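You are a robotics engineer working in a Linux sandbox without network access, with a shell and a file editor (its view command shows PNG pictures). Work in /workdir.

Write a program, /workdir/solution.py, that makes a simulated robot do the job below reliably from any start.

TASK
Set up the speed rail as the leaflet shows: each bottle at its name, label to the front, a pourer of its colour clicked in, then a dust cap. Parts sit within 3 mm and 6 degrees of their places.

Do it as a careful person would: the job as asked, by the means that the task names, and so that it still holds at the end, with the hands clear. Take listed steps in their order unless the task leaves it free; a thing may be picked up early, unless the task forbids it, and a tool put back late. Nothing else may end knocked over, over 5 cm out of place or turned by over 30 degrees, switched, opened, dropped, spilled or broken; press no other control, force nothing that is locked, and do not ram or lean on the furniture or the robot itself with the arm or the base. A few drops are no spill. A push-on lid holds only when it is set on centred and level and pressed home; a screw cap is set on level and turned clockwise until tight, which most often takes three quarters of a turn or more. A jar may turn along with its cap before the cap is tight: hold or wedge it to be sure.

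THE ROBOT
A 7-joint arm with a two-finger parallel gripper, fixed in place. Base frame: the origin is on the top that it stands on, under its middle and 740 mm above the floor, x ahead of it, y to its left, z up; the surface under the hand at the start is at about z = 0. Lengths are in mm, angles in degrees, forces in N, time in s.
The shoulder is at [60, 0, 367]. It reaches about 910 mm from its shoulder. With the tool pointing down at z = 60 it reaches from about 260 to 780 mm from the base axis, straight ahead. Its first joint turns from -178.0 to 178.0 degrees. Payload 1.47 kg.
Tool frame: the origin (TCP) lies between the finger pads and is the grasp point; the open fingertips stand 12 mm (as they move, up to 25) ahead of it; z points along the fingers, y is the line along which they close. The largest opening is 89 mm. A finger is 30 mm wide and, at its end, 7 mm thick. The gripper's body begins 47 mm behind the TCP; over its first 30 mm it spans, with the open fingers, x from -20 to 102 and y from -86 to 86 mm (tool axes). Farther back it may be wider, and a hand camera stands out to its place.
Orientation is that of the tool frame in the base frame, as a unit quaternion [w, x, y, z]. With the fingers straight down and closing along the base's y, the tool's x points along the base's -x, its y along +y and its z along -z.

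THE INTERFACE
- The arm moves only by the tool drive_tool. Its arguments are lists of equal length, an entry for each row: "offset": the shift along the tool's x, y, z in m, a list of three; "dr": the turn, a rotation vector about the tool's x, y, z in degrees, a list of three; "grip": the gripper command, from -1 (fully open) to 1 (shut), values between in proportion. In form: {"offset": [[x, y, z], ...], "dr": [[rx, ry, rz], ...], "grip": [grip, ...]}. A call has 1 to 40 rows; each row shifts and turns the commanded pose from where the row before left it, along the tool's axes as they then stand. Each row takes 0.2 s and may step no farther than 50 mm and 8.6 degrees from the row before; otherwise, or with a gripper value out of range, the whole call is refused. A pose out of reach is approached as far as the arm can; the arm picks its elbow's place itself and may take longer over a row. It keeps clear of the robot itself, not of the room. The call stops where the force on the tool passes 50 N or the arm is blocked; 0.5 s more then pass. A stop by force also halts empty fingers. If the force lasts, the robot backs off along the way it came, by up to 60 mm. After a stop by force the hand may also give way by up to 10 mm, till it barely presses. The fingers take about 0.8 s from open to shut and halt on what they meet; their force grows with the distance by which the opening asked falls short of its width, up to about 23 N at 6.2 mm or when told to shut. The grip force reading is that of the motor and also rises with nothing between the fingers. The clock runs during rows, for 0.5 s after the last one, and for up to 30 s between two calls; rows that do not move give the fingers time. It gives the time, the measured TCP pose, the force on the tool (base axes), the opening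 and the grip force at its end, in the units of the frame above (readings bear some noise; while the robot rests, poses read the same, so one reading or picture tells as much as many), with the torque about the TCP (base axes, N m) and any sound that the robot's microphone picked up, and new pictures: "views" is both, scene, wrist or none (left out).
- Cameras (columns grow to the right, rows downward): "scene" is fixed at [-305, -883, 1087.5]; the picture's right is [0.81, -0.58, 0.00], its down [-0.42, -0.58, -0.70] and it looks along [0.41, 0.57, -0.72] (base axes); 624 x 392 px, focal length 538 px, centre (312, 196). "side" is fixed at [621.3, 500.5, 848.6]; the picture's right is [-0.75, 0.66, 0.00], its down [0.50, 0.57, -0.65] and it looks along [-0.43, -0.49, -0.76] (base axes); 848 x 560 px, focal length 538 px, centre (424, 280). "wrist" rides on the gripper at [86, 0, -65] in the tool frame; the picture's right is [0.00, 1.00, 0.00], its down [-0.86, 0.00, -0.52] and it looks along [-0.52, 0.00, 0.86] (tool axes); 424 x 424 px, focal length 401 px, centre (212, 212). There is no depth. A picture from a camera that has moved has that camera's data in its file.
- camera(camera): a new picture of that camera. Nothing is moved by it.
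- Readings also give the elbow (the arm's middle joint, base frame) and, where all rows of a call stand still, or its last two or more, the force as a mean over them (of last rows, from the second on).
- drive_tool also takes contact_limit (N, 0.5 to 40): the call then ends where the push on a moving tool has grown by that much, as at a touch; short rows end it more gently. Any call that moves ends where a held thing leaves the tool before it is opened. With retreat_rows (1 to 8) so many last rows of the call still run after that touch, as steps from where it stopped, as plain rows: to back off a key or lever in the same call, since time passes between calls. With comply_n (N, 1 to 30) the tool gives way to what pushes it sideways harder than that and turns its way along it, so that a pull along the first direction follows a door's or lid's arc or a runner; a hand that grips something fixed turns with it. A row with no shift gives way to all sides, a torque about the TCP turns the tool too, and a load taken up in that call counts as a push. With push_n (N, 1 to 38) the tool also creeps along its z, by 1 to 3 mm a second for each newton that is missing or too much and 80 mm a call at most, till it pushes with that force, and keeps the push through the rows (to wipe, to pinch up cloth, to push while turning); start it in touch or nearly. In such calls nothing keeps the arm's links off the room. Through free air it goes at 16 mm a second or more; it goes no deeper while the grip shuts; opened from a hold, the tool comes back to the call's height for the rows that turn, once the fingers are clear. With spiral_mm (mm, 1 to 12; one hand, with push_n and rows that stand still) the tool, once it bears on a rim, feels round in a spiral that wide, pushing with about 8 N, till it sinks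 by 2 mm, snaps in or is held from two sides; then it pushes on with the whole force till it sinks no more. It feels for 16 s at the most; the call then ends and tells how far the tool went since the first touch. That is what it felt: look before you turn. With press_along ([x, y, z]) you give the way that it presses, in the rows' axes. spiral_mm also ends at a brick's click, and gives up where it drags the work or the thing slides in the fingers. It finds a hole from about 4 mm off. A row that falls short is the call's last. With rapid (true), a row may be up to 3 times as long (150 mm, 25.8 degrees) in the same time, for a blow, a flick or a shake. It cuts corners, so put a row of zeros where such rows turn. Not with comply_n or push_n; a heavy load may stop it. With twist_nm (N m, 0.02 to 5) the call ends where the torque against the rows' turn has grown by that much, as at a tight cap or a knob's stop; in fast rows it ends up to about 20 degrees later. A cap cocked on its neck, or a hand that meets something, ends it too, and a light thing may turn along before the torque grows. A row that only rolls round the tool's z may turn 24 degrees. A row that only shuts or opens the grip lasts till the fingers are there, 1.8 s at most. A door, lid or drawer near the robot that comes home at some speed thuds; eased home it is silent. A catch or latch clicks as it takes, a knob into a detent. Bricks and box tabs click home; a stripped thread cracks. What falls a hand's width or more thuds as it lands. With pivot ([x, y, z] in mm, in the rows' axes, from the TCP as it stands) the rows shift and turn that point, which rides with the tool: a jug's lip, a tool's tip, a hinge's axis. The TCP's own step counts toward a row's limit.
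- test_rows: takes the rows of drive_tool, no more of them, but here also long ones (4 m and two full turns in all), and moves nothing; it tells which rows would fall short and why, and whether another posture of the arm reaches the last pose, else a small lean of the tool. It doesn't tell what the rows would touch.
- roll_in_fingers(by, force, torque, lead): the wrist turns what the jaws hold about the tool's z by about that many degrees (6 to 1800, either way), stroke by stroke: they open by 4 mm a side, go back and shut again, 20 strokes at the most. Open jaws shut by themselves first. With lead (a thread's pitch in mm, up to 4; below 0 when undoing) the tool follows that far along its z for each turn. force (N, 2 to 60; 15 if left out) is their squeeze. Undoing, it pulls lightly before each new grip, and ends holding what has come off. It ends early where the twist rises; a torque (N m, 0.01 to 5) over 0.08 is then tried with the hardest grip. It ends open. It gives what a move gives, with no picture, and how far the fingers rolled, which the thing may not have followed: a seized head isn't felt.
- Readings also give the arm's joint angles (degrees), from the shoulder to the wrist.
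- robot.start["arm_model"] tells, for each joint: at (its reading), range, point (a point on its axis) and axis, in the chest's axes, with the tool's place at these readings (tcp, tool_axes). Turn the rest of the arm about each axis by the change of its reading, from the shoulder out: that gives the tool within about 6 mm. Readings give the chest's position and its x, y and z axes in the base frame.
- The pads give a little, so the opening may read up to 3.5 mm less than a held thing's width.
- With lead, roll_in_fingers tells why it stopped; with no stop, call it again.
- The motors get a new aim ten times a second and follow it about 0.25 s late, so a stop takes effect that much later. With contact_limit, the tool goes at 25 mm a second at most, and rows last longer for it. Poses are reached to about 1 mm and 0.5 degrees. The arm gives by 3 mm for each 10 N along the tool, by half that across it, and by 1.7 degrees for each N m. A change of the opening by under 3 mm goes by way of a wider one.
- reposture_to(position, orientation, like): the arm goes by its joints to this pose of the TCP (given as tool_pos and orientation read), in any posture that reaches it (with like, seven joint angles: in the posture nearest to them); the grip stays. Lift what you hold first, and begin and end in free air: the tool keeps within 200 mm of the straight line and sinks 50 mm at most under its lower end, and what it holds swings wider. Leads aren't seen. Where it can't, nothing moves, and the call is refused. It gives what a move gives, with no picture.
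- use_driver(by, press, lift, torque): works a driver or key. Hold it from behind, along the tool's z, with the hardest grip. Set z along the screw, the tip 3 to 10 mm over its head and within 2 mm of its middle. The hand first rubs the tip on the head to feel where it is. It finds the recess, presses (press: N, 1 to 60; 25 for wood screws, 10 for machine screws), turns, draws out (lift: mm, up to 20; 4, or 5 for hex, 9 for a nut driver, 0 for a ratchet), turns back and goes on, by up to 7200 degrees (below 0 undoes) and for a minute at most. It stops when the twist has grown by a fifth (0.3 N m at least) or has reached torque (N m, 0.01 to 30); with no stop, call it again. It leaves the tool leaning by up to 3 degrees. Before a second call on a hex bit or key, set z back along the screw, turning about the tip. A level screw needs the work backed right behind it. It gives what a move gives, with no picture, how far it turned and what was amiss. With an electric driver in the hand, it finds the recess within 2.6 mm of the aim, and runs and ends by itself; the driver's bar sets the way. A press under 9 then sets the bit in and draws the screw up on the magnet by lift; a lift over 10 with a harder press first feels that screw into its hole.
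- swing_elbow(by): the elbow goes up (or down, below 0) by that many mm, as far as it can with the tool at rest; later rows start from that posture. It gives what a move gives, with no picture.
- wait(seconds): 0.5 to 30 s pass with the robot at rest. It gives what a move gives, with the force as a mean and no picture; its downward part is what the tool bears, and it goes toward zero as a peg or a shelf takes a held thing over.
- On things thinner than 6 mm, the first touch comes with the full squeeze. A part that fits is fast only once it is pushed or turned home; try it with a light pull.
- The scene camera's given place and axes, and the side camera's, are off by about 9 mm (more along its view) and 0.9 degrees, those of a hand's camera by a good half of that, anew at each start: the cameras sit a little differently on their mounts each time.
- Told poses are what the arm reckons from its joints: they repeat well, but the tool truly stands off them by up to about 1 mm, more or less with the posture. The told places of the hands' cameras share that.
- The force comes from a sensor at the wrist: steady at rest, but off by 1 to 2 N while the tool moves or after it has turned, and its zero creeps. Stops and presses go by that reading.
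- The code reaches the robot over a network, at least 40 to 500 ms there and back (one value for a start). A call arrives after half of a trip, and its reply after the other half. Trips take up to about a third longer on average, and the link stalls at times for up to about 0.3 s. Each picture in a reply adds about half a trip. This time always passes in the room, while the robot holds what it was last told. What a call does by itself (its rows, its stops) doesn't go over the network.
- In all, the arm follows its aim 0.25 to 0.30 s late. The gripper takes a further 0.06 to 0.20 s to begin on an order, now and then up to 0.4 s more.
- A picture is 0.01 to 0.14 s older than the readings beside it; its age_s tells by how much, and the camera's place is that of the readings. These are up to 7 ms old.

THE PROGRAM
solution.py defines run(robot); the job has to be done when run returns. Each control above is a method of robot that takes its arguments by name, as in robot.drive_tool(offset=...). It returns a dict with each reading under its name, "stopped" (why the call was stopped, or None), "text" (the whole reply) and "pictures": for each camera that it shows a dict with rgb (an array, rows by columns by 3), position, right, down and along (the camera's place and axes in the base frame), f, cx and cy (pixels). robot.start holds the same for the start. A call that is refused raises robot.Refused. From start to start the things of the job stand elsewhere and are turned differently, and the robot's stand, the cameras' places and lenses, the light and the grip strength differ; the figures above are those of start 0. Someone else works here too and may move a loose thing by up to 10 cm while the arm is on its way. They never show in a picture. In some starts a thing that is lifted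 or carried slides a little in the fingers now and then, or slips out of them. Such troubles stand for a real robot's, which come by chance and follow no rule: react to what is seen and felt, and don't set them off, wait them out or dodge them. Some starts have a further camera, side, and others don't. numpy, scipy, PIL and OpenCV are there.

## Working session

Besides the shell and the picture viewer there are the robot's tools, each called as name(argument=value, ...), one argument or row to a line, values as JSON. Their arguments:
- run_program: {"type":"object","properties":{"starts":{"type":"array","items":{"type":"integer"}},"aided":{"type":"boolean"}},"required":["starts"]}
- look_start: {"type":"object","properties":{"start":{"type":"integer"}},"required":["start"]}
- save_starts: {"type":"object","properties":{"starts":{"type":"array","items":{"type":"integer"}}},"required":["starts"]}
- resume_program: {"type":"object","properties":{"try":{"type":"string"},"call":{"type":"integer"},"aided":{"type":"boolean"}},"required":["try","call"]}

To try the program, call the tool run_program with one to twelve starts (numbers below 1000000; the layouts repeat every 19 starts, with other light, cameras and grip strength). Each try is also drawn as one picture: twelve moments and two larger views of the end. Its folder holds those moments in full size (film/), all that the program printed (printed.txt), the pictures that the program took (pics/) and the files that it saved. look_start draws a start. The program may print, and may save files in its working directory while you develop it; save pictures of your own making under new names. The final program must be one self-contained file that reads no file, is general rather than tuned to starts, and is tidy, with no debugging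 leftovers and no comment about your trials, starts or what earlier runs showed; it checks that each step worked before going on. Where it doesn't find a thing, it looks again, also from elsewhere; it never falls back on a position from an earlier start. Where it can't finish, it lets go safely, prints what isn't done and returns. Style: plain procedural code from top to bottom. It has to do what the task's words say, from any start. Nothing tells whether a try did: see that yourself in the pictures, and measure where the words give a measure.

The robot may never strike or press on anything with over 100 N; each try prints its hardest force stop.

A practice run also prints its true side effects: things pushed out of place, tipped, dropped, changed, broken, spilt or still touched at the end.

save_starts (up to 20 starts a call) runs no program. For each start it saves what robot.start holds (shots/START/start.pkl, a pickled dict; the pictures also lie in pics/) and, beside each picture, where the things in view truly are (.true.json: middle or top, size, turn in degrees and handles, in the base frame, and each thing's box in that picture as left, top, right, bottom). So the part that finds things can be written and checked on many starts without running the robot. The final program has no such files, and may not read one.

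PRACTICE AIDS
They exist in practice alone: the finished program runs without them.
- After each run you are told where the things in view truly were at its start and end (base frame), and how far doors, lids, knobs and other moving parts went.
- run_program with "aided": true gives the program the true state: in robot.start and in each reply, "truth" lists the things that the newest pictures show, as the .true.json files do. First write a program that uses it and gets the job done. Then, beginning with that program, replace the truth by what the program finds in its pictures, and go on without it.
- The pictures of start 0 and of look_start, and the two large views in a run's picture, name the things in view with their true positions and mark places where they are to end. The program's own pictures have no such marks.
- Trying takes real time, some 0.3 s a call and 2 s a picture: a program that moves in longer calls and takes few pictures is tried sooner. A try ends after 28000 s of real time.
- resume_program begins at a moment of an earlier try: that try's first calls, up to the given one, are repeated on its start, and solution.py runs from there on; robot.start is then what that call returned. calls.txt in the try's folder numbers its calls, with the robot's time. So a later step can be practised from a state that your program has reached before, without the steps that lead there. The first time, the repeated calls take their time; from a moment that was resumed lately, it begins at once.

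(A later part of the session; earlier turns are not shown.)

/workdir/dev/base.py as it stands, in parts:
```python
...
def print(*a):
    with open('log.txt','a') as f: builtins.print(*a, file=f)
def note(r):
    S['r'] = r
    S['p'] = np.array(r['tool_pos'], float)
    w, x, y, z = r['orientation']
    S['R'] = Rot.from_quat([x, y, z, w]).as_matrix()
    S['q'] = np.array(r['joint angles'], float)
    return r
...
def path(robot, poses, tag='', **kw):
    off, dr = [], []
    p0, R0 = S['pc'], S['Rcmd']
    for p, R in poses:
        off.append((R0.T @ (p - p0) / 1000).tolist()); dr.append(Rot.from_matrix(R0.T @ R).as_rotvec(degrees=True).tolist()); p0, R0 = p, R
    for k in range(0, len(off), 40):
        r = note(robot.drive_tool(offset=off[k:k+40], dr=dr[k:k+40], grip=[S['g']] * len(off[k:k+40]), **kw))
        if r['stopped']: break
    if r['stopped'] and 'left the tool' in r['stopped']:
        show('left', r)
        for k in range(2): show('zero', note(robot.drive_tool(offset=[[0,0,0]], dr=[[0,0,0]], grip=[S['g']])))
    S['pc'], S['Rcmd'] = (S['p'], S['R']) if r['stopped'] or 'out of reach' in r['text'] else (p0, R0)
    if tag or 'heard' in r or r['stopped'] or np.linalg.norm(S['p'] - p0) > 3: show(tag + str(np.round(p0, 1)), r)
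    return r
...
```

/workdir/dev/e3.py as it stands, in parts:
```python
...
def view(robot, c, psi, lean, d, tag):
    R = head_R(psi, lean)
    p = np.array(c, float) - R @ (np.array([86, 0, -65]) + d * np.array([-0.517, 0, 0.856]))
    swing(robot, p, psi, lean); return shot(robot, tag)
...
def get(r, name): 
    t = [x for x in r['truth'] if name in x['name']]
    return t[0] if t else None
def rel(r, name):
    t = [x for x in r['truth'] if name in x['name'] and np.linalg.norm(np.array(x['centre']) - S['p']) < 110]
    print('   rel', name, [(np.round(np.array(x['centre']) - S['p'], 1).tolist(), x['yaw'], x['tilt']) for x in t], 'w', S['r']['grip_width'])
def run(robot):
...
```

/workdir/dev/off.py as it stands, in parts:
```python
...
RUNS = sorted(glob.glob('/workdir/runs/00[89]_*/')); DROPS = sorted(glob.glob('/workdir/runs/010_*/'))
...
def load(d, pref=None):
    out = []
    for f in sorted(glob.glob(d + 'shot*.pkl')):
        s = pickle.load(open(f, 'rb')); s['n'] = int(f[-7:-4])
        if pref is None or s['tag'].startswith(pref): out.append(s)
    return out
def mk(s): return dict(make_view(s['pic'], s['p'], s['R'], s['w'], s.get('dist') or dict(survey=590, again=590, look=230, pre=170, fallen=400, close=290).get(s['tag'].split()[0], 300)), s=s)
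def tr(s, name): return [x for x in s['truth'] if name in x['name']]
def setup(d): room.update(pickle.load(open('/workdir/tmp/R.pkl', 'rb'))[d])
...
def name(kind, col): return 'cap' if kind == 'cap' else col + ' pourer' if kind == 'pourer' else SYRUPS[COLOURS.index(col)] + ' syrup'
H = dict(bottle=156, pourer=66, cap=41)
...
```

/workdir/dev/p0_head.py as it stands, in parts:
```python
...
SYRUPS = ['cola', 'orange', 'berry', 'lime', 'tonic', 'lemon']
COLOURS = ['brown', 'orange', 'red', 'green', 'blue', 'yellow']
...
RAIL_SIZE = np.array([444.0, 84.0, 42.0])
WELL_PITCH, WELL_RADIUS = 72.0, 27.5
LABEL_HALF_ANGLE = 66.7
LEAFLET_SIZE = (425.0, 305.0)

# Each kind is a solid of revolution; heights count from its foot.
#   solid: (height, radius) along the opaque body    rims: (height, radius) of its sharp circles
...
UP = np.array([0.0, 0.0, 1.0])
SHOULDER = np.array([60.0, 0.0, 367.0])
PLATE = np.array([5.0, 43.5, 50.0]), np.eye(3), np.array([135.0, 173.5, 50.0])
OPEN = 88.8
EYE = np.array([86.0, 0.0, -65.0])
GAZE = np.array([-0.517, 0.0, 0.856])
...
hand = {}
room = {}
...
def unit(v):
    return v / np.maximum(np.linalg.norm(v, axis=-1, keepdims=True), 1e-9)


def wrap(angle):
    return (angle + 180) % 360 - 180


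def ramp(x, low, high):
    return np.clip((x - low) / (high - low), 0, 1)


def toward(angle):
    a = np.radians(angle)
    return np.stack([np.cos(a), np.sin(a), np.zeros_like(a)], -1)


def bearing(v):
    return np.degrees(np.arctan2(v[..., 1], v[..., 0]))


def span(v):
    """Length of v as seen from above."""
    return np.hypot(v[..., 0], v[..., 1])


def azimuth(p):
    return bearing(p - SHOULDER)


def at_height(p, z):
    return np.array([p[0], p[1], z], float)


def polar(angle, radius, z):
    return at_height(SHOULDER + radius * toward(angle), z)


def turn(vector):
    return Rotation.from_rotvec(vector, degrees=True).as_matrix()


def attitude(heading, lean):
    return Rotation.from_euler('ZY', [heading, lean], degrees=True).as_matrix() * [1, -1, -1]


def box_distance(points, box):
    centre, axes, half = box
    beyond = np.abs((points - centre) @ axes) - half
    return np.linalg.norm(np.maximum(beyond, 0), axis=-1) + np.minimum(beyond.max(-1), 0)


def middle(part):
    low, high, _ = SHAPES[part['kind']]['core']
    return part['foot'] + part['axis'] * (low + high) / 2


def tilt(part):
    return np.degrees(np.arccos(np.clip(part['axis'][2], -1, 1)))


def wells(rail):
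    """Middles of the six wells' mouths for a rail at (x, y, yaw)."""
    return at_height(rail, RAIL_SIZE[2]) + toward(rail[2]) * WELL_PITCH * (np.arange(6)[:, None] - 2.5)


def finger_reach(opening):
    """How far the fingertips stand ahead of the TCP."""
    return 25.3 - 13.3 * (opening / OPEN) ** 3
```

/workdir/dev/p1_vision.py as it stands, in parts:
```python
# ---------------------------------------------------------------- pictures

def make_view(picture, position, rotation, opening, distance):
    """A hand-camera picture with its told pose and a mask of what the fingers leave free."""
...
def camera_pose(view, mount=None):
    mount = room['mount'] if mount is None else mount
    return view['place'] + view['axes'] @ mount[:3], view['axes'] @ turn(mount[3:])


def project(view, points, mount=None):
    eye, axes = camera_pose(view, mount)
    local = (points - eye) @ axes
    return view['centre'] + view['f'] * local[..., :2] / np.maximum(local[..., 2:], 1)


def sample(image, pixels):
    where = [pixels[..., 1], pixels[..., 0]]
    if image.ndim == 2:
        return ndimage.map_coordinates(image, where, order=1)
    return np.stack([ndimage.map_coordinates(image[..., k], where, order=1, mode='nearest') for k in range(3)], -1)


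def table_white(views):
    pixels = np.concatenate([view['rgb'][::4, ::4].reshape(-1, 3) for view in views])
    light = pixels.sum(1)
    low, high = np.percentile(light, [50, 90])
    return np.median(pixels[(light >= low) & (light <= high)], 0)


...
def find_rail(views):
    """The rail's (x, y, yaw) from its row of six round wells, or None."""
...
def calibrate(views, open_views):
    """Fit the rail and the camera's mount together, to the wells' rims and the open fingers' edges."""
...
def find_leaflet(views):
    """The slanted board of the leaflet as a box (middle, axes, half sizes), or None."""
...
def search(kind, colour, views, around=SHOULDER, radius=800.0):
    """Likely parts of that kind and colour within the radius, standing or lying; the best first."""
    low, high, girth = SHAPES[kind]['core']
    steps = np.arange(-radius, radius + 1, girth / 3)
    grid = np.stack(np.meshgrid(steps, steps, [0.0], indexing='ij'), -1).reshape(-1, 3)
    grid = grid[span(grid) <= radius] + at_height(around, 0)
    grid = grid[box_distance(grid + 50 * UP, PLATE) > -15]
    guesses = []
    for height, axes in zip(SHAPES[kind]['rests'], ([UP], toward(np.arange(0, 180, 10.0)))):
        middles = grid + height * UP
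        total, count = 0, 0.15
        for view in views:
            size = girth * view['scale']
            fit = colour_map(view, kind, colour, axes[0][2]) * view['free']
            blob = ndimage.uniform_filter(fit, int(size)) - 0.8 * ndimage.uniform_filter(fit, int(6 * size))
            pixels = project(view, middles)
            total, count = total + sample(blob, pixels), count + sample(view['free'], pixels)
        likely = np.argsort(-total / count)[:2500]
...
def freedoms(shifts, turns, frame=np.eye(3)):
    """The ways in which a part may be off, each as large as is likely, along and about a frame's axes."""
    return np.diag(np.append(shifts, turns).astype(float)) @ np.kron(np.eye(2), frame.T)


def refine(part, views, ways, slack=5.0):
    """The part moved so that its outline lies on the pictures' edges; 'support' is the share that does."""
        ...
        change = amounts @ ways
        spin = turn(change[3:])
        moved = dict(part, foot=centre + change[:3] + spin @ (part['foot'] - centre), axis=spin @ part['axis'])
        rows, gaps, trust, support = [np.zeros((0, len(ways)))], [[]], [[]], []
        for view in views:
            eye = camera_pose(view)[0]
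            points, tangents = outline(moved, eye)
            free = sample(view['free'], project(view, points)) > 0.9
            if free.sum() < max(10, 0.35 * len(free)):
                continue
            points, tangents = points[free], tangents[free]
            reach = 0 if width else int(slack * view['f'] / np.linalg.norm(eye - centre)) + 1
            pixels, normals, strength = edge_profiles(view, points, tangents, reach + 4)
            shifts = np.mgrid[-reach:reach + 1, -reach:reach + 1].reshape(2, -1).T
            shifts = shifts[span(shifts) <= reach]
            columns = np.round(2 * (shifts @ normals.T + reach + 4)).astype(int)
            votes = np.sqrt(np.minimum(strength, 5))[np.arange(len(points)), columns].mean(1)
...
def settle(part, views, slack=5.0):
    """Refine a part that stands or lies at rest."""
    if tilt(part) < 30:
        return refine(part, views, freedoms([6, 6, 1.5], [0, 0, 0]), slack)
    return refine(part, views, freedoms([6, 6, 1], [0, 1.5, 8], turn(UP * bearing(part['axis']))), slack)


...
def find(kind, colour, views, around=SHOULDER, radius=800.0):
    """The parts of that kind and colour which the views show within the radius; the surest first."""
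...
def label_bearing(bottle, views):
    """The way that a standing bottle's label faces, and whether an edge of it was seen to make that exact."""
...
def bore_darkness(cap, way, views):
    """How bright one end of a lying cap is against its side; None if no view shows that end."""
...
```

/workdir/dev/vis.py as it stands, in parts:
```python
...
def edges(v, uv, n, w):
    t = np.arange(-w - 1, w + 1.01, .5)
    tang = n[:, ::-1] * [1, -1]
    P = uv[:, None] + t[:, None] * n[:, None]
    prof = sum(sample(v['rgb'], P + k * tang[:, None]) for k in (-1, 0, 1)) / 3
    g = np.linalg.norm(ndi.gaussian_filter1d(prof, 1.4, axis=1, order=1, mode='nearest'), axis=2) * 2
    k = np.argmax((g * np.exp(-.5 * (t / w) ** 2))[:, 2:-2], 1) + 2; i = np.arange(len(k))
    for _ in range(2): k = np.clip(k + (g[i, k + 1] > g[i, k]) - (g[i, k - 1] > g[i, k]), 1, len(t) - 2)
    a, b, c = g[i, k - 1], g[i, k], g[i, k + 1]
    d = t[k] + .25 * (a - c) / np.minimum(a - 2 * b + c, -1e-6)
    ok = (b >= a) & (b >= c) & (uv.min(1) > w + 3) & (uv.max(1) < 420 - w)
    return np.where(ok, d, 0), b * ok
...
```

```bash
cd /workdir/dev; python - <<'E'
s=open('p1_vision.py').read()
s=s.replace("    for height, axes in zip(SHAPES[kind]['rests'], ([UP], toward(np.arange(0, 180, 10.0)))):\n","""    floors = [3.0] if kind == 'bottle' else [1.0, TRAY_HEIGHT]
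    stances = [((low + high) / 2, [UP]), (girth, toward(np.arange(0, 180, 10.0)))]
    for height, axes in [(floor + height, axes) for floor in floors for height, axes in stances]:
""").replace("[:2500]","[:1200]")
s=s.replace('''    return refine(part, views, freedoms([6, 6, 1], [0, 1.5, 8], turn(UP * bearing(part['axis']))), slack)
''','''    for _ in range(2):
        part = refine(part, views, freedoms([6, 6, 0.7], [0, 1.2, 8], turn(UP * bearing(part['axis']))), slack)
    return part
''')
s+='''def looks_black(cap, view):
    """Whether the view shows nothing but black where the cap would hide the steel spout."""
    side = unit(np.cross(cap['axis'], camera_pose(view)[0] - cap['foot']))
    pixels = project(view, np.array([cap['foot'] + z * cap['axis'] + y * side
                                     for z in range(6, 32, 2) for y in range(-4, 5)]))
    light = (sample(view['rgb'], pixels) / room['white']).max(1)
    return sample(view['free'], pixels).mean() > 0.8 and np.median(light) < 0.45 and np.ptp(light) < 0.25


'''
open('p1_vision.py','w').write(s)
s=open('p0_head.py').read()
a=s.index("# Each kind is a solid"); b=s.index("UP = np")
s=s[:a]+'''# Each kind of part is a solid of revolution; heights count from its foot.
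#   solid: (height, radius) along the opaque body    flanks: the same at both ends of straight sides
#   rims: its sharp circles                          sole: those that show only when it lies
#   core: (from, to, radius) of the coloured piece   balls: spheres that make up its bulk
#   least: the merit that a find needs               seat: the foot's height once it is in place
#   standing: (TCP height, width) of the grasp       lying: (pad height, width, depth under the axis)
SHAPES = {
    'bottle': dict(solid=[(0, 21.5), (4, 24.5), (100, 25), (112, 23.5)], length=156,
                   flanks=[(45, 25.3, 98, 25.8), (133, 12.3, 147, 12.3)],
                   rims=[(112, 23.5), (156, 13.5)], sole=[(0, 21.5)], core=(6, 112, 24),
                   balls=[(18, 27), (46, 27), (74, 27), (102, 27), (130, 15), (146, 15)],
                   least=0.3, seat=6.0, standing=(159, 26.5), lying=(70, 51.5, 19)),
    'pourer': dict(solid=[(0, 7.5), (19.7, 8), (19.8, 13.5), (30.3, 13.5), (32, 12), (32.1, 5.2), (66, 3)], length=66,
                   flanks=[(21, 13.55, 29, 13.55), (42, 4.6, 53, 3.9), (55, 3.8, 63, 3.3)],
                   rims=[(19.8, 13.6), (30.3, 13.6), (66, 2.1)], sole=[(0, 7.5)], core=(20, 31, 13.5),
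                   balls=[(8, 9), (26, 15), (43, 6), (53, 5), (62, 5)],
                   least=0.36, seat=142.0, standing=(41, 27.5), lying=(25.5, 27.5, 10)),
    'cap': dict(solid=[(0, 9.2), (39, 9.25), (41, 8)], length=41,
                flanks=[(2, 9.27, 36, 9.27)],
                rims=[(0, 9.15), (39.9, 8.95)], sole=[], core=(0, 41, 9.25),
                balls=[(8, 10), (21, 10), (34, 10)],
                least=0.4, seat=174.0, standing=(43, 18.5), lying=(25, 18.5, 7)),
}

'''+s[b:]
s=s.replace("LABEL_HALF_ANGLE =","TRAY_HEIGHT = 12.0\nLABEL_HALF_ANGLE =")
s=s.replace('''def attitude(heading, lean):
    return Rotation.from_euler('ZY', [heading, lean], degrees=True).as_matrix() * [1, -1, -1]
''','''def attitude(heading, lean):
    angles = np.stack(np.broadcast_arrays(heading, lean), -1)
    return Rotation.from_euler('ZY', angles, degrees=True).as_matrix() * [1, -1, -1]


def heading_of(rotation):
    return bearing(rotation[..., 1]) + 90


def lean_for(upward):
    """The lean at which this direction in the tool's axes points up."""
    return np.degrees(np.arctan2(-upward[0], -upward[2]))
''')
s=s.replace('''    return np.array([p[0], p[1], z], float)
''','''    return p * np.array([1.0, 1.0, 0.0]) + np.multiply.outer(z, UP)
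''').replace("SHOULDER + radius * toward(angle), z)","SHOULDER + np.expand_dims(radius, -1) * toward(angle), z)")
s=s.replace('''def wells(rail):''','''def balls_of(part):
    heights, radii = np.array(SHAPES[part['kind']]['balls'], float).T
    return np.column_stack([part['foot'] + heights[:, None] * part['axis'], radii])


def into_tool(part, place, rotation):
    return dict(part, foot=(part['foot'] - place) @ rotation, axis=part['axis'] @ rotation)


def out_of_tool(part, place, rotation):
    return dict(part, foot=place + rotation @ part['foot'], axis=rotation @ part['axis'])


def wells(rail):''')
open('p0_head.py','w').write(s)
E
cat > p2_motion.py <<'E'
# ---------------------------------------------------------------- where the arm can go

def posture(places, rotations):
    """For tool poses, with the elbow up: joint angles, elbow, wrist, and the room left (below 0: none; 1: ample)."""
    upper_arm, forearm, crook_length, hand_length = 297.7, 351.2, 76.0, 247.0
    pointing = rotations[:, :, 2]
    heel = places - hand_length * pointing - SHOULDER
    along = toward(bearing(heel))
    for _ in range(6):
        hinge = unit(np.cross(along, pointing))
        crook = np.cross(pointing, hinge)
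        wrist = heel - crook_length * crook
        stretch, out = np.linalg.norm(wrist, axis=1), toward(bearing(wrist))
        spread = (upper_arm ** 2 + stretch ** 2 - forearm ** 2) / (2 * upper_arm * stretch)
        rise = np.arctan2(span(wrist), wrist[:, 2]) - np.arccos(np.clip(spread, -1, 1))
        elbow = upper_arm * (np.sin(rise)[:, None] * out + np.cos(rise)[:, None] * UP)
        slope = np.arctan2(((wrist - elbow) * out).sum(1), (wrist - elbow)[:, 2]) + np.radians(12.75)
        along = np.sin(slope)[:, None] * out + np.cos(slope)[:, None] * UP
    shoulder = np.degrees(rise) - 10.16
    joints = np.column_stack([
        bearing(wrist), shoulder, 0 * rise, np.degrees(slope) - shoulder, angle_about(along, np.cross(UP, out), hinge),
        angle_about(hinge, along, pointing), angle_about(pointing, crook, rotations[:, :, 0])])
    slack = np.min([(stretch - 140) / 40, (645 - stretch) / 40, (joints[:, 5] - 8) / 25, (150 - joints[:, 5]) / 25,
                    (168 - np.abs(joints[:, 6])) / 25, (115 - np.abs(joints[:, 4])) / 35,
                    ((wrist * toward(bearing(heel))).sum(1) - 60) / 60,
                    (span(places + rotations @ EYE - SHOULDER) - 125) / 40, (span(places - SHOULDER) - 110) / 30], 0)
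    return joints, elbow + SHOULDER, wrist + SHOULDER, slack


def hand_balls(opening):
    """Spheres (x, y, z, radius) in the tool's axes: those of the fingertips, and those of the rest of the hand."""
    tip, half = finger_reach(opening), opening / 2
    tips, rest = [], [(86, 0, -68, 24), (68, 0, -92, 14), (48, 0, -115, 14), (-46, 0, -105, 30),
                      (0, 0, -105, 44), (0, 0, -150, 48), (0, 0, -200, 55), (0, 0, -250, 65)]
    for side in (-1, 1):
        tips += [(x, side * (half + 3.5), tip - z, 4) for x in (-12, -4, 4, 12) for z in (3, 12)]
        tips += [(x, side * (half + 8), tip - z, 8) for x in (-9, 9) for z in (24, 36)]
        rest += [(0, side * (half + 15), tip - 52, 16), (0, side * (0.6 * half + 40), -60, 20), (0, side * 22, -72, 26)]
    return np.array(tips, float), np.array(rest, float)


def clearance(places, rotations, opening, skip=(), load=None, floor=None):
    """For tool poses, the least gap between the hand, forearm or load and the things in the room."""
    tips, rest = hand_balls(opening)
    balls = np.concatenate([tips, rest] + ([balls_of(load)] if load else []))
    _, elbow, wrist, _ = posture(places, rotations)
    forearm = wrist[:, None] + (elbow - wrist)[:, None] * np.array([0, 0.2, 0.4])[:, None]
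    centres = np.concatenate([places[:, None] + balls[:, :3] @ rotations.transpose(0, 2, 1), forearm], 1)
    radii = np.append(balls[:, 3], [75, 70, 70])
    gaps = room_distance(centres, skip) - radii
    heights = centres[..., 2] - radii
    return np.minimum(gaps.min(1), heights[:, len(tips):].min(1) if floor is None else heights.min(1) - floor)


def room_distance(points, skip=()):
    """How far points are from the robot's plate, the rail, the leaflet and the known parts."""
    boxes = [PLATE, POLE] + ([room['leaflet']] if room['leaflet'] else [])
    if room['rail'] is not None:
        boxes.append((at_height(room['rail'], RAIL_SIZE[2] / 2), turn(UP * room['rail'][2]), RAIL_SIZE / 2))
    gaps = [box_distance(points, box) for box in boxes]
    for part in room['loose'] + list(room['seated'].values()):
        if not any(part is other for other in skip):
            balls = balls_of(part)
            gaps.append((cdist(points.reshape(-1, 3), balls[:, :3]) - balls[:, 3]).min(1).reshape(points.shape[:-1]))
    return np.min(gaps, 0)


def pose_costs(places, rotations, opening, skip=(), lifts=(0, 25, 55), margin=0.0):
    """How awkward each tool pose is, with the way straight down to it; infinite where it can't be taken."""
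    slack = np.min([posture(places + lift * UP, rotations)[3] for lift in lifts], 0)
    gap = np.min([clearance(places + lift * UP, rotations, opening, skip) for lift in lifts], 0) - margin
    return np.where((slack > 0) & (gap > 0), 3 * ramp(slack, 1, 0) ** 2 + 4 * ramp(gap, 12, 0) ** 2, np.inf)


# ---------------------------------------------------------------- moving

def note(reply):
    """Take over the readings of a reply; the aim follows them where the arm did not arrive."""
    w, x, y, z = reply['orientation']
    place, rotation = np.array(reply['tool_pos'], float), Rotation.from_quat([x, y, z, w]).as_matrix()
    hand.update(pose=(place, rotation), joints=np.array(reply['joint angles']), width=reply['grip_width'])
    hand['heard'] += str(reply.get('heard') or '')
    if reply['stopped'] or 'aim' not in hand or not is_at(*hand['aim'], 2.5):
        hand['aim'] = hand['pose']
    if hand['load'] and (hand['width'] < 5 or 'left the tool' in (reply['stopped'] or '')):
        kind, hand['load'], room['stale'] = hand['load']['kind'], None, True
        raise RuntimeError(f'the {kind} slipped out of the fingers')
    return reply


def is_at(place, rotation, tolerance):
    turned = Rotation.from_matrix(hand['pose'][1].T @ rotation).magnitude()
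    return np.linalg.norm(hand['pose'][0] - place) < tolerance and np.degrees(turned) < tolerance / 2


def drive(robot, poses, step=45.0, **options):
    """Go through the poses along straight lines; tells whether the robot got through without a stop."""
    (place, rotation), rows = hand['aim'], []
    for goal, goal_rotation in poses:
        spin = Rotation.from_matrix(rotation.T @ goal_rotation).as_rotvec(degrees=True)
        count = int(max(np.linalg.norm(goal - place) / step, np.linalg.norm(spin) / 8.4)) + 1
        shift = (goal - place) / count
        for _ in range(count):
            offset = shift @ rotation / 1000
            place, rotation = place + shift, rotation @ turn(spin / count)
            rows.append((offset.tolist(), (spin / count).tolist(), (place, rotation)))
    for first in range(0, len(rows), 40):
        offsets, spins, aims = zip(*rows[first:first + 40])
        hand['aim'] = aims[-1]
        if note(robot.drive_tool(offset=list(offsets), dr=list(spins), grip=[hand['grip']] * len(aims), **options))['stopped']:
            return False
        if not is_at(*aims[-1], 12):
            return False
    return True


def shift_by(robot, shift, **options):
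    return drive(robot, [(hand['aim'][0] + shift, hand['aim'][1])], **options)


def set_opening(robot, opening):
    grip = float(np.clip(1 - 2 * opening / OPEN, -1, 1))
    if grip != hand['grip']:
        hand['grip'] = grip
        shift_by(robot, 0)


def route(place, rotation):
    """Poses that lead round the robot's column to the goal, raised over things and kept within reach."""
    ends = []
    for p, r, roll in (hand['aim'] + (hand['joints'][6],), (place, rotation, posture(place[None], rotation[None])[0][0, 6])):
        ends.append([azimuth(p), span(p - SHOULDER), p[2], wrap(heading_of(r) - azimuth(p) + roll) - roll, lean_for(r[2])])
    change = np.subtract(ends[1], ends[0])
    length = np.linalg.norm([np.radians(change[0]) * max(ends[0][1], ends[1][1]), change[1], change[2]])
    count = int(max(length / (26 if hand['load'] else 40), np.hypot(change[0] + change[3], change[4]) / 8)) + 2
    angle, radius, height, roll, lean = np.linspace(ends[0], ends[1], count).T
    rotations = attitude(angle + roll, lean)
    floor = max([70] + [160 for part in room['loose'] if part['kind'] == 'bottle'])
    for _ in range(30):
        places = polar(angle, radius, height)
        cramped = posture(places, rotations)[3] < 0
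        low = clearance(places, rotations, hand['width'], load=hand['load'], floor=floor) < 12
        if not (cramped | low).any():
            break
        radius += np.clip(420 - radius, -10, 10) * ndimage.maximum_filter1d(cramped, 3)
        height = np.minimum(height + 12 * ndimage.maximum_filter1d(low, 3), 540)
        height = np.minimum(np.maximum.accumulate(height), np.maximum.accumulate(height[::-1])[::-1])
    poses = list(zip(places, rotations))
    return poses[int(np.allclose(places[0], hand['aim'][0])):count - int(np.allclose(places[-1], place))] + [(place, rotation)]


def straighten_arm(robot):
    """Rise into free air and take the plain posture there, with the elbow up."""
    shift_by(robot, UP * max(0, 330 - hand['aim'][0][2]))
    angle = np.clip(azimuth(hand['pose'][0]), -80, 80)
    for radius, height in ((390, 440), (450, 520), (330, 560)):
        place, rotation = polar(angle, radius, height), attitude(angle, 15)
        if hand['pose'][0][2] < height - 20:
            drive(robot, route(place, rotation))
        try:
            reply = robot.reposture_to(position=place.tolist(),
                                       orientation=np.roll(Rotation.from_matrix(rotation).as_quat(), 1).tolist(),
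                                       like=posture(place[None], rotation[None])[0][0].tolist())
        except robot.Refused:
            continue
        hand['aim'] = place, rotation
        note(reply)
        if not is_twisted():
            return


def is_twisted():
    return abs(hand['joints'][2]) > 65 or abs(hand['joints'][4]) > 125


def travel(robot, place, rotation):
    """Go to a pose in free air."""
    if is_twisted() and not hand['load']:
        straighten_arm(robot)
    if not (drive(robot, route(place, rotation)) and is_at(place, rotation, 8)):
        straighten_arm(robot)
        if not (drive(robot, route(place, rotation)) and is_at(place, rotation, 8)):
            raise RuntimeError('the arm did not get to its goal')


def take_view(robot, distance):
    return make_view(robot.camera(camera='wrist')['pictures']['wrist'], *hand['pose'], hand['width'], distance)


def look_at(robot, target, distance, headings, lean=0.0):
    """A view of the target, as nearly as can be from that distance, at that lean and from one of those headings."""
    heading, extra_lean, extra = np.stack(np.meshgrid(
        headings[0] + np.arange(0, 360, 10.0), [0, 12, -15, -30], [0, 60, 140]), -1).reshape(-1, 3).T
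    rotations = attitude(heading, lean + extra_lean)
    places = target - rotations @ EYE - rotations @ GAZE * (distance + extra)[:, None]
    costs = pose_costs(places, rotations, hand['width'], lifts=(0,), margin=15)
    costs += np.abs(wrap(heading[:, None] - headings)).min(1) / 25 + np.abs(extra_lean) / 20 + extra / 70
    best = costs.argmin()
    if np.isinf(costs[best]):
        raise RuntimeError('there is no place to look from')
    travel(robot, places[best], rotations[best])
    return take_view(robot, distance + extra[best])


E
python - <<'E'
s=open('p0_head.py').read()
s=s.replace('''def attitude(heading''','''def angle_about(axis, start, end):
    return np.degrees(np.arctan2((np.cross(start, end) * axis).sum(-1), (start * end).sum(-1)))


def attitude(heading''')
open('p0_head.py','w').write(s)
E
cat > t9.py <<'E'
from off import *
rows = []; E = {k: [] for k in SHAPES}; B = []
for d in RUNS:
    setup(d); sh = load(d)
    for i, s in enumerate(sh):
        q, _, _, sl = posture(s['p'][None], s['R'][None]); rows.append([*s['q'], *q[0], sl[0]])
        w = s['tag'].split()
        if w[0] != 'above': continue
        kind = w[-1] if w[-1] in SHAPES else 'bottle'; col = 'black' if kind == 'cap' else w[1] if kind == 'pourer' else COLOURS[SYRUPS.index(w[1])]
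        v = mk(s); T = [t for t in tr(s, name(kind, col)) if span(np.array(t['centre']) - s['p']) < 15]
        nom = dict(kind=kind, colour=col, foot=s['p'] - UP * SHAPES[kind]['standing'][0], axis=UP)
        p = refine(nom, [v], freedoms([1, .5, 1], [0, .5, 0], s['R']), 6); F = turn(UP * heading_of(s['R']))
        e = (p['foot'] + p['axis'] * H[kind] / 2 - T[0]['centre']) @ F if T else [np.nan] * 3
        tb = [t for t in tr(s, 'syrup') if span(np.array(t['centre']) - s['p']) < 15][0]; c2 = COLOURS[SYRUPS.index(tb['name'].split()[0])]; e2 = [np.nan] * 4
        if kind != 'bottle':
            k2 = 'bottle' if kind == 'pourer' else 'pourer'
            b = refine(dict(kind=k2, colour=c2, foot=at_height(s['p'], SHAPES[k2]['seat']), axis=UP), [v], freedoms([2, 2, .2], [0, 0, 0]), 4); e2 = [*((b['foot'] - at_height(np.array(tb['centre']), SHAPES[k2]['seat'])) @ F), b['support']]
        if kind == 'cap':
            c = dict(nom, foot=at_height(s['p'], 174.)); B.append((looks_black(c, v), looks_black(c, mk(sh[i + 1]))))
        E[kind].append([*e, *((p['foot'] - nom['foot']) @ F), tilt(p), p['support'], *e2])
rows = np.array(rows); g = np.abs(rows[:, 2]) < 10; print('posture err', np.percentile(np.abs(wrap(rows[g, :7] - rows[g, 7:14])), [50, 95], 0), 'slack', np.percentile(rows[:, 14], [0, 1, 5, 20]))
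for k in E: print(k, len(E[k])); print(np.nanpercentile(E[k], [0, 10, 50, 90, 100], 0))
print(np.mean(B, 0))
E
python t9.py 2>&1 | grep -v -i warn
```

```text
Traceback (most recent call last):
  File "/workdir/dev/t9.py", line 14, in <module>
    tb = [t for t in tr(s, 'syrup') if span(np.array(t['centre']) - s['p']) < 15][0]; c2 = COLOURS[SYRUPS.index(tb['name'].split()[0])]; e2 = [np.nan] * 4
         ~~~~~~~~~~~~~~~~~~~~~~~~~~~~~~~~~~~~~~~~~~~~~~~~~~~~~~~~~~~~~~~~~~~~~~~~^^^
IndexError: list index out of range
```

```bash
cd /workdir/dev; sed -i 's/^for d in RUNS:/for d in RUNS[:5] + RUNS[6:]:/' t9.py; python t9.py 2>&1 | grep -v -i warn
```

```text
  return fnb._ureduce(a,
posture err [[ 5.44  0.12  5.2   0.06  2.32  0.16  2.07]
 [10.3   0.58  9.51  0.23  8.66  0.89  6.97]] slack [0.02 0.68 1.01 1.38]
bottle 58
[[-0.64 -1.26 -0.69 -2.05 -1.03 -5.27  0.    0.76   nan   nan   nan   nan]
 [-0.27 -0.39 -0.37 -1.45 -0.38 -1.47  0.06  0.81   nan   nan   nan   nan]
 [ 0.35  0.04  0.06  0.45 -0.06  0.16  0.21  0.89   nan   nan   nan   nan]
 [ 0.97  0.78  0.54  1.67  0.44  1.39  0.5   0.96   nan   nan   nan   nan]
 [ 1.49  1.25  1.05  2.35  0.61  2.16  0.99  0.98   nan   nan   nan   nan]]
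pourer 57
[[-1.63 -0.7  -1.56 -0.91 -1.28 -2.93  0.    0.   -1.24 -0.73 -0.1   0.76]
 [-0.77 -0.56 -0.44 -0.24 -0.62 -2.15  0.    0.   -0.56 -0.45 -0.01  0.82]
 [ 0.28 -0.13  0.34  0.32 -0.13 -0.11  0.09  0.92 -0.02  0.13  0.12  0.87]
 [ 1.23  0.45  1.    1.28  0.32  0.4   0.21  0.98  0.65  0.53  0.26  0.92]
 [ 2.46  0.86  1.4   1.72  1.18  2.15  0.32  1.    1.32  0.95  0.36  0.95]]
cap 56
[[-2.84 -0.99 -3.22 -3.7  -0.51 -1.25  0.    0.61 -0.98 -0.68 -0.04  0.29]
 [-0.91 -0.46 -0.81 -0.64 -0.42 -0.2   0.04  0.8  -0.64 -0.33  0.01  0.79]
 [ 0.53  0.04  0.91  0.6  -0.01  0.75  0.25  0.97  0.02  0.19  0.08  0.89]
 [ 1.5   0.72  1.93  1.24  0.34  1.69  0.47  1.    0.76  0.9   0.13  0.93]
 [ 1.82  1.68  2.71  2.67  0.68  4.22  0.59  1.    1.19  1.34  0.17  0.95]]
[0.   0.95]
```

```bash
cd /workdir/dev; sed -i 's/max(10, 0.35 \* len(free))/max(10, 0.2 * len(free))/' p1_vision.py; python - <<'E'
s=open('p0_head.py').read()
s=s.replace("OPEN = 88.8\n","POLE = np.array([-95.0, 178.0, 600.0]), np.eye(3), np.array([30.0, 30.0, 500.0])\nOPEN = 88.8\n")
open('p0_head.py','w').write(s)
E
cat > p3_steps.py <<'E'
# ---------------------------------------------------------------- taking stock

def survey(robot, pattern):
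    """Views of the whole table; each pattern looks from other places."""
    radius, height, lean, shift = ((370, 520, -28, 0), (480, 450, -8, 12), (440, 480, -42, -12))[pattern]
    set_opening(robot, OPEN)
    views = []
    for angle in np.arange(-98, 99, 28) * (1 if azimuth(hand['pose'][0]) < 0 else -1) + shift:
        travel(robot, polar(angle, radius, height), attitude(angle, lean))
        views.append(take_view(robot, height + 70))
    return views


def measure_room(robot):
    """Find the rail, the leaflet and the camera's true mount; tells whether the rail was found."""
    views = []
    for pattern in range(3):
        views += survey(robot, pattern)
        room.update(white=table_white(views[:8]), mount=np.zeros(6))
        room.update(rail=find_rail(views), leaflet=find_leaflet(views))
        if room['rail'] is None:
            continue
        mouths, back = wells(room['rail']), room['rail'][2] + 90
        stations = [(mouths[1], 330, 70, 0), (mouths[1], 300, 0, 15), (mouths.mean(0), 360, 0, -10),
                    (mouths[4], 300, 0, 15), (mouths[4], 330, -70, 0)]
        calibrate(views, views)
        list_parts(views)
        close = [look_at(robot, target, distance, [back + aside], lean)
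                 for target, distance, aside, lean in stations[::1 if hand['pose'][0][1] > 0 else -1]]
        if calibrate(close + views, close + views):
            room['leaflet'] = find_leaflet(views) or room['leaflet']
            return True
    return False


def list_parts(views):
    """Make anew the list of the parts that are not yet in place."""
    wanted = [(kind, colour) for kind in ('bottle', 'pourer') for well, colour in enumerate(COLOURS)
              if (kind, well) not in room['seated']]
    room['loose'] = [part for kind, colour in wanted for part in find(kind, colour, views)[:1]]
    room['loose'] += find('cap', 'black', views)[:sum(('cap', well) not in room['seated'] for well in range(6))]
    room.update(views=views, stale=False)


def forget(part):
    room['loose'] = [other for other in room['loose'] if other is not part]


def locate(robot, kind, well):
    """The loose part that this well needs, freshly measured from two sides, and the views of it."""
    colour, pattern = 'black' if kind == 'cap' else COLOURS[well], 0
    while True:
        known = [part for part in room['loose'] if (part['kind'], part['colour']) == (kind, colour)]
        if room['stale'] or not known:
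            if pattern == 3:
                return None, []
            list_parts(survey(robot, pattern))
            pattern += 1
            continue
        guess = min(known, key=lambda part: span(middle(part) - wells(room['rail'])[well]) + 1000 * (tilt(part) > 30))
        set_opening(robot, max(hand['width'], 45) if tilt(guess) < 30 and kind != 'bottle' else OPEN)
        distance, aside = (310, 55) if kind == 'bottle' else (260, 35)
        aside *= -1 if hand['joints'][6] > 0 else 1
        views = [look_at(robot, middle(guess), distance, [azimuth(middle(guess)) + side]) for side in (aside, -aside)]
        found = find(kind, colour, views, middle(guess), 40)
        forget(guess)
        if not found:
            room['stale'] = True
            continue
        part = min(found, key=lambda part: span(middle(part) - middle(guess)))
        room['loose'].append(part)
        if kind == 'cap' and tilt(part) > 30:
            point_cap_closed_end_first(robot, part, views)
        return part, views


def point_cap_closed_end_first(robot, cap, views):
    """Make a lying cap's axis run from its dark bore to its closed end."""
    for lean in (None, 15, 5):
        if lean is not None:
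            views.append(look_at(robot, middle(cap), 240, bearing(cap['axis']) + np.array([0, 180]), lean))
        for way in (1, -1):
            darkness = bore_darkness(cap, way, views)
            if darkness is not None:
                if (darkness < 0.55) == (way > 0):
                    cap.update(foot=2 * middle(cap) - cap['foot'], axis=-cap['axis'])
                return
    raise RuntimeError("the lying cap's ends can't be seen")


def read_label(robot, bottle, views, likely=None):
    """The way the label faces; looks from further sides until one of its edges is in plain view."""
    for lean in (10, 0, 15, None):
        facing, exact = label_bearing(bottle, views) if views else (likely, False)
        if exact or lean is None:
            return facing, exact
        edges = facing + np.array([-1, 1]) * (LABEL_HALF_ANGLE + 22)
        views = views + [look_at(robot, bottle['foot'] + 85 * UP, 270, edges, lean)]
        bottle.update(refine(bottle, views, freedoms([1, 1, 0.05], [0, 0, 0]), 4))


def free_spots(near):
    """Bare places on the table with room around them, the handiest first."""
    spots = polar(*np.mgrid[-100:101:4, 320:521:25].reshape(2, -1), 0.0)
    patches = spots[:, None] + np.concatenate([r * toward(np.arange(0, 360, 30.0)) for r in (20, 45, 70)])
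    bare, seen = 0, 0.01
    for view in room['views']:
        pixels = project(view, patches)
        rgb, free = sample(view['rgb'], pixels) / room['white'], sample(view['free'], pixels)
        bare, seen = bare + free * (rgb.min(2) > 0.68) * (np.ptp(rgb, axis=2) < 0.045), seen + free
    worth = (np.minimum(room_distance(spots + 25 * UP), 130) - 0.12 * span(spots - near)
             - 500 * (bare / seen < 0.4).mean(1))
    return spots[np.argsort(-worth)[:25]]


# ---------------------------------------------------------------- choosing a grasp

def grasp_poses(part, headings, lean, by_ends=False):
    """Tool poses that put the pads round the part, and the part's width between them."""
    shape, rotations = SHAPES[part['kind']], attitude(headings, lean)
    if tilt(part) < 30:
        height, width = shape['standing']
        return np.tile(part['foot'] + height * part['axis'], (len(headings), 1)), rotations, width
    height, width, depth = shape['lying']
    if by_ends:
        height, width = shape['length'] / 2, shape['length']
    spot = part['foot'] + height * part['axis']
    lowest = finger_reach(width) * np.cos(np.radians(lean)) + 15 * abs(np.sin(np.radians(lean)))
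    pad = [np.clip(lean / 2, -12, 12), 0, finger_reach(width) - 4]
    return at_height(spot - rotations @ pad, max(spot[2] - depth, 2.5) + lowest), rotations, width


def upright_poses(load, foot, headings):
    """Tool poses that hold the load upright with its foot there."""
    rotations = attitude(headings, lean_for(load['axis']))
    return foot - rotations @ load['foot'], rotations


def seat_of(kind, well):
    below = room['seated'].get(('pourer', well)) or room['seated'].get(('bottle', well))
    return at_height(below['foot'] if below and kind != 'bottle' else wells(room['rail'])[well], SHAPES[kind]['seat'])


def parts_in(well):
    return [part for (_, place), part in room['seated'].items() if place == well]


def plan_transfer(part, well, facing=None):
    """The best grasp that lets the part go straight to its seat: (pose, width, heading there), or None."""
    back, standing = room['rail'][2] + 90, tilt(part) < 30
    ring = np.arange(-180, 180, 6.0)
    headings = ring + (facing or 0) if standing else np.array([bearing(-part['axis'])])
    best, plan = np.inf, None
    for lean, effort in ((18, 0), (10, 0.4), (27, 0.6), (0, 1)) if standing else ((-45, 0), (-36, 0), (-27, 0), (-15, 0)):
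        places, rotations, width = grasp_poses(part, headings, lean)
        load = into_tool(part, places[0], rotations[0])
        if lean_for(load['axis']) > 66:
            continue
        costs = effort + pose_costs(places, rotations, width + GAPE, [part])[:, None] + np.abs(ring) / 90
        costs += pose_costs(*upright_poses(load, seat_of(part['kind'], well), back + ring), width + GAPE,
                            [part] + parts_in(well))
        costs += np.abs(wrap(headings - azimuth(places)))[:, None] / 400
        if facing is not None:
            askew = np.abs(wrap(facing + 180 + ring - headings[:, None]))
            costs += (askew > 1) * (4 + askew / 12)
        pick, put = np.unravel_index(costs.argmin(), costs.shape)
        if costs[pick, put] < best:
            best, plan = costs[pick, put], ((places[pick], rotations[pick]), width, back + ring[put])
    return plan


def plan_rearranging(part):
    """The best grasp of a lying part, to stand a bottle up or else to lay it elsewhere: (pose, width, stands)."""
    best, plan = np.inf, None
    for way in (180, 0) if part['kind'] == 'bottle' else (180, 0, 90, -90):
        for lean in (-45, -38, -25, -12, 0, 12, 22):
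            places, rotations, width = grasp_poses(part, np.array([bearing(part['axis']) + way]), lean, abs(way) == 90)
            stands = part['kind'] == 'bottle' and way == 180 and lean < -30
            cost = pose_costs(places, rotations, width + GAPE, [part])[0] + (0 if stands else 4 + abs(lean) / 50)
            cost += 2 * (abs(way) == 90) + 5 * was_blocked(places[0], rotations[0])
            if cost < best:
                best, plan = cost, ((places[0], rotations[0]), width, stands)
    if plan is None:
        raise RuntimeError(f"the hand can't get at the lying {part['kind']}")
    return plan


def was_blocked(place, rotation):
    """How often much the same grasp has already come to nothing."""
    return sum(span(place - p) < 25 and abs(rotation[:, 1] @ r[:, 1]) > 0.9 for p, r in room['blocked'])


# ---------------------------------------------------------------- handling

def held():
    return out_of_tool(hand['load'], *hand['pose'])


def pick_up(robot, part, views, pose, width):
    """Look once more from just above the part, then close the fingers on it."""
    place, rotation = pose
    set_opening(robot, width + GAPE)
    travel(robot, place + 52 * UP, rotation)
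    view = take_view(robot, 200)
    now = refine(part, [view], freedoms([3, 3, 0.05], [0, 0, 0]), 6)
    if now['support'] < 0.5 or span(now['foot'] - part['foot']) > 4.5:
        raise RuntimeError(f"the {part['kind']} is no longer where it was")
    now = settle(part, views + [view], 3)
    place = place + (middle(now) - middle(part)) * [1, 1, tilt(part) < 30]
    room['blocked'].append(pose)
    if not drive(robot, [(place + 40 * UP, rotation), (place, rotation)], contact_limit=6):
        if hand['pose'][0][2] > place[2] + 3:
            raise RuntimeError(f"the hand met something on its way down to the {part['kind']}")
        shift_by(robot, 3 * UP)
    load = into_tool(now, *hand['pose'])
    load['foot'][1] = -load['axis'][1] * SHAPES[part['kind']]['length'] / 2
    set_opening(robot, 0)
    if abs(hand['width'] - width) > 4.5:
        raise RuntimeError(f"the fingers did not close on the {part['kind']}")
    room['blocked'].pop()
    hand['load'] = load
    forget(part)


def let_go(robot):
    """Open the fingers and rise clear; gives the part as it was left."""
    part, hand['load'] = held(), None
    set_opening(robot, hand['width'] + GAPE)
    shift_by(robot, 55 * UP, step=20)
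    return part


def set_down(robot, upright):
    """Put the load on a free spot of the table: standing, or lying in a way that suits the next grasp."""
    load, headings = hand['load'], np.arange(0, 360, 10.0)
    rotations = attitude(headings, lean_for(load['axis'] if upright else hand['pose'][1][2]))
    feet, axes = rotations @ load['foot'], rotations @ load['axis']
    heights, radii = np.array(SHAPES[load['kind']]['solid']).T
    lowest = feet[0, 2] + (heights * axes[0, 2] - radii * span(axes[0])).min()
    options = []
    for rank, spot in enumerate(free_spots(hand['pose'][0])):
        places = at_height(spot - rotations @ middle(load), -lowest)
        costs = pose_costs(places, rotations, hand['width'] + GAPE) + rank / 15
        if not upright:
            costs += np.minimum(pose_costs(at_height(places, 30.0), attitude(bearing(-axes), -45), 60), 9)
        options.append((costs.min(), places[costs.argmin()], rotations[costs.argmin()]))
    cost, place, rotation = min(options, key=lambda option: option[0])
    if np.isinf(cost):
        raise RuntimeError('there is no free spot on the table')
    travel(robot, place + 25 * UP, rotation)
    shift_by(robot, -32 * UP, step=2, contact_limit=4)
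    room['loose'].append(let_go(robot))


def hover(robot, well, heading, height):
    """Hold the load upright with its foot that high over its seat, and line the two up by a picture."""
    kind = hand['load']['kind']
    place, rotation = upright_poses(hand['load'], seat_of(kind, well) + height * UP, heading)
    if not is_at(place, rotation, 40):
        travel(robot, place + 25 * UP, rotation)
    drive(robot, [(place, rotation)], step=12)
    view = take_view(robot, 150)
    doubt = 3 if abs(lean_for(hand['load']['axis'])) > 30 else 0.5 if kind == 'cap' else 1
    seen = refine(held(), [view], freedoms([doubt, 0.3, doubt], [0, doubt / 2, 0], hand['pose'][1]), 7)
    if seen['support'] > 0.55:
        hand['load'] = into_tool(seen, *hand['pose'])
    if kind != 'bottle':
        below = room['seated']['bottle' if kind == 'pourer' else 'pourer', well]
        seen = refine(below, [view], freedoms([1.5, 1.5, 0.05], [0, 0, 0]), 4)
        if seen['support'] > 0.55:
            below['foot'] = seen['foot']
    goal = upright_poses(hand['load'], seat_of(kind, well) + (height - 4) * UP, heading)
    drive(robot, [(goal[0] + hand['aim'][0] - hand['pose'][0], goal[1])])
    shift_by(robot, (goal[0] - hand['pose'][0]) * 0.7 - 2 * UP)


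def above_seat():
    return held()['foot'][2] - SHAPES[hand['load']['kind']]['seat']


def lower_to(robot, height, force):
    """Lower the load's foot to that height over its seat, feeling for the opening if it lands on a rim."""
    if not shift_by(robot, (height - above_seat()) * UP, step=3, contact_limit=force) and above_seat() > max(height + 3, 10):
        note(robot.drive_tool(offset=[[0, 0, 0]] * 3, dr=[[0, 0, 0]] * 3, grip=[1] * 3, push_n=8, spiral_mm=5,
                              press_along=(-hand['pose'][1][2]).tolist()))
        hand['aim'] = hand['pose']
        if above_seat() > height + 3:
            shift_by(robot, (height - above_seat()) * UP, step=3, contact_limit=force)
    return above_seat() < max(height, 0) + 6


def insert(robot, well, heading):
    """Bring the load down to its seat, lining it up anew if it does not go in; a pourer is pressed till it clicks."""
    kind = hand['load']['kind']
    start, end, force = dict(bottle=(50, -5, 6), pourer=(31, 7, 4), cap=(46, -2, 3))[kind]
    for _ in range(3):
        hover(robot, well, heading, start)
        hand['heard'] = ''
        if lower_to(robot, end, force):
            for press in (12, 20, 30):
                if kind == 'pourer' and 'snap' not in hand['heard']:
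                    shift_by(robot, -(above_seat() + press / 4) * UP, step=2, contact_limit=press)
            if kind != 'pourer' or 'snap' in hand['heard'] or above_seat() < 2:
                return
        shift_by(robot, (start - above_seat()) * UP, step=8)
    raise RuntimeError(f'the {kind} does not go in')


# ---------------------------------------------------------------- the steps

def square_label(robot, well):
    """Turn the bottle in its well until its label faces the front."""
    bottle, front = room['seated']['bottle', well], room['rail'][2] - 90
    for _ in range(5):
        facing, exact = read_label(robot, bottle, [], bottle['facing'])
        if bottle['support'] < 0.45:
            raise RuntimeError('the bottle is not in its well')
        if exact and abs(wrap(facing - front)) < 3:
            return True
        plan = plan_transfer(bottle, well, facing)
        if plan is None:
            break
        pose, width, heading = plan
        pick_up(robot, bottle, [], pose, width)
        first = heading_of(hand['pose'][1])
        swing = wrap(heading - front + 180) - wrap(first - front + 180)
        sweep = first + np.linspace(0, swing, 2 + int(abs(swing) / 6))
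        drive(robot, zip(*upright_poses(hand['load'], seat_of('bottle', well) + 4 * UP, sweep)))
        shift_by(robot, -8 * UP, step=2, contact_limit=6)
        let_go(robot)
        bottle.update(facing=facing + swing, foot=seat_of('bottle', well))
    return False


def is_seated(robot, part):
    """Whether a picture, from here or else from either side, shows this pourer or cap in its place."""
    for aside in (None, 35, -35):
        view = take_view(robot, 160) if aside is None else look_at(
            robot, middle(part), 200, [room['rail'][2] + 90 + aside], 20)
        if part['kind'] == 'cap':
            if looks_black(part, view):
                return True
        else:
            seen = refine(part, [view], freedoms([0.1, 0.1, 2], [0, 0, 0]), 5)
            if seen['support'] > 0.55 and abs(seen['foot'][2] - part['foot'][2]) < 2.5:
                return True
    return False


def try_to_fit(robot, part, views, well):
    """Take the part a step toward its place: True once it is there, None if it was only made ready."""
    kind, standing = part['kind'], tilt(part) < 30
    facing = read_label(robot, part, views)[0] if kind == 'bottle' and standing else None
    plan = plan_transfer(part, well, facing) if standing or kind != 'bottle' else None
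    if not standing and (plan is None or was_blocked(*plan[0])):
        pose, width, stands = plan_rearranging(part)
        pick_up(robot, part, views, pose, width)
        shift_by(robot, 60 * UP, step=15)
        set_down(robot, stands)
        return None
    if plan is None:
        raise RuntimeError(f"the hand can't get at the {kind}")
    pose, width, heading = plan
    pick_up(robot, part, views, pose, width)
    shift_by(robot, 50 * UP, step=15)
    insert(robot, well, heading)
    part = dict(let_go(robot), foot=seat_of(kind, well), axis=UP)
    room['seated'][kind, well] = part
    if kind == 'bottle':
        part['facing'] = facing + heading - heading_of(pose[1])
        return square_label(robot, well)
    if not is_seated(robot, part):
        raise RuntimeError(f'the {kind} is not seen in its place')
    return True


def free_hand(robot):
    """After a setback: put down what is held, open the fingers and rise."""
    if hand['load']:
        try:
            shift_by(robot, 60 * UP, step=15)
            set_down(robot, tilt(held()) < 30)
        except (RuntimeError, robot.Refused):
            if hand['load']:
                drop, hand['load'], room['stale'] = hand['pose'][0][2], None, True
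                shift_by(robot, -drop * UP, step=5, contact_limit=5)
    set_opening(robot, min(max(hand['width'] + 8, 30), OPEN))
    shift_by(robot, 55 * UP, step=20)


def fit_part(robot, kind, well):
    """Get this well's bottle, pourer or cap into place, beginning anew after each setback."""
    for _ in range(9):
        try:
            part, views = locate(robot, kind, well)
            if part is None:
                print(f'No {kind} for {SYRUPS[well]} is to be seen.')
                return False
            done = try_to_fit(robot, part, views, well)
            if done is not None:
                return done
        except (RuntimeError, robot.Refused) as setback:
            print(f'{SYRUPS[well]} {kind}: {setback}')
            room['seated'].pop((kind, well), None)
            free_hand(robot)
    return False


def run(robot):
    hand.clear()
    hand.update(grip=-1.0, load=None, heard='')
    room.update(mount=np.zeros(6), rail=None, leaflet=None, loose=[], seated={}, blocked=[], stale=False)
    note(robot.start)
    shift_by(robot, UP * max(0, 400 - hand['pose'][0][2]))
    if not measure_room(robot):
        print('Nothing is done: the rail was not found.')
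        return
    undone = []
    for kind, below in (('bottle', None), ('pourer', 'bottle'), ('cap', 'pourer')):
        for well in np.argsort(span(wells(room['rail']) - SHOULDER)).tolist():
            if (below and (below, well) not in room['seated']) or not fit_part(robot, kind, well):
                undone.append(f'{SYRUPS[well]} {kind}')
    shift_by(robot, UP * max(0, 360 - hand['pose'][0][2]))
    print('Not done: ' + ', '.join(undone) if undone else 'The speed rail is set up.')
E
sed -i 's/^OPEN = 88.8/OPEN, GAPE = 88.8, 16.0/' p0_head.py
cat > hooks.py <<'E'


# ==== dev hooks
import pickle, builtins, time, traceback
_D = dict(n=0, clock=0, calls=0, depth=0)
def _log(*a):
    with open('log.txt', 'a') as f: builtins.print('%5.0f c%d' % (_D['clock'], _D['calls']), *a, file=f)
def print(*a): builtins.print(*a); _log('PRINT', *a)
def _fmt(x):
    if isinstance(x, dict) and 'foot' in x: return '%s %s %s t%.0f b%.0f s%.2f/%.2f' % (x['colour'], x['kind'], np.round(x['foot'], 1).tolist(), tilt(x), bearing(x['axis']), x.get('score', 0), x.get('support', 0))
    if isinstance(x, dict): return 'v%s' % x.get('n', '')
    if isinstance(x, np.ndarray): return 'h%.0f/l%.0f' % (wrap(heading_of(x)), lean_for(x[2])) if x.shape == (3, 3) else str(np.round(x, 1).tolist()) if x.size < 8 else '..'
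    if isinstance(x, (list, tuple)): return '[' + ', '.join(map(_fmt, x)) + ']'
    if isinstance(x, (float, np.floating)): return '%.1f' % x
    return '' if hasattr(x, 'drive_tool') else str(x)
def _wrap(name, before=False):
    f = globals()[name]
    def g(*a, **k):
        if before: _log('>', name, _fmt(a))
        r = f(*a, **k)
        if not before: _log(name, _fmt(a), '->', _fmt(r))
        return r
    globals()[name] = g
for _n in ('locate', 'read_label', 'plan_transfer', 'plan_rearranging', 'is_seated', 'lower_to', 'let_go'): _wrap(_n)
for _n in ('fit_part', 'straighten_arm', 'set_down', 'survey'): _wrap(_n, True)
_refine = refine
def refine(part, views, ways, slack=5.0):
    r = _refine(part, views, ways, slack)
    import sys
    who = sys._getframe(1).f_code.co_name
    if who != 'settle': _log('  refine', who, _fmt(views), _fmt(r), 'moved', _fmt(r['foot'] - part['foot']))
    return r
_list = list_parts
def list_parts(views):
    _list(views); _log('parts', _fmt(room['loose']))
_note = note
def note(reply):
    _D['clock'] = reply['clock']; _D['calls'] += 1
    off = np.linalg.norm(np.array(reply['tool_pos']) - hand['aim'][0]) if 'aim' in hand else 0
    if reply['stopped'] or reply.get('heard') or off > 2.5 or 'out of reach' in reply['text']:
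        _log('  !', reply['tool_pos'], 'off %.1f' % off, [int(q) for q in reply['joint angles']], reply['contact_force'], 'w', reply['grip_width'], (reply['stopped'] or '')[:70], reply.get('heard') or '', 'REACH' * ('out of reach' in reply['text']))
    return _note(reply)
def take_view(robot, distance):
    r = robot.camera(camera='wrist'); _D['n'] += 1; _D['calls'] += 1
    import sys
    tag = sys._getframe(1).f_code.co_name
    pickle.dump(dict(pic=r['pictures']['wrist'], p=hand['pose'][0], R=hand['pose'][1], q=hand['joints'], w=hand['width'], truth=r.get('truth'), tag=tag, dist=distance, load=hand['load'], call=_D['calls'],
                     room={k: v for k, v in room.items() if k != 'views'}), open('shot%03d.pkl' % _D['n'], 'wb'))
    return dict(make_view(r['pictures']['wrist'], *hand['pose'], hand['width'], distance), n=_D['n'])
E
cat > build.sh <<'E'
#!/bin/bash
cd /workdir/dev; cat p[0-9]_*.py "$@" > ../solution.py; python -m py_compile ../solution.py; wc -l ../solution.py
E
chmod +x build.sh; ./build.sh hooks.py
```

```text
1266 ../solution.py
```

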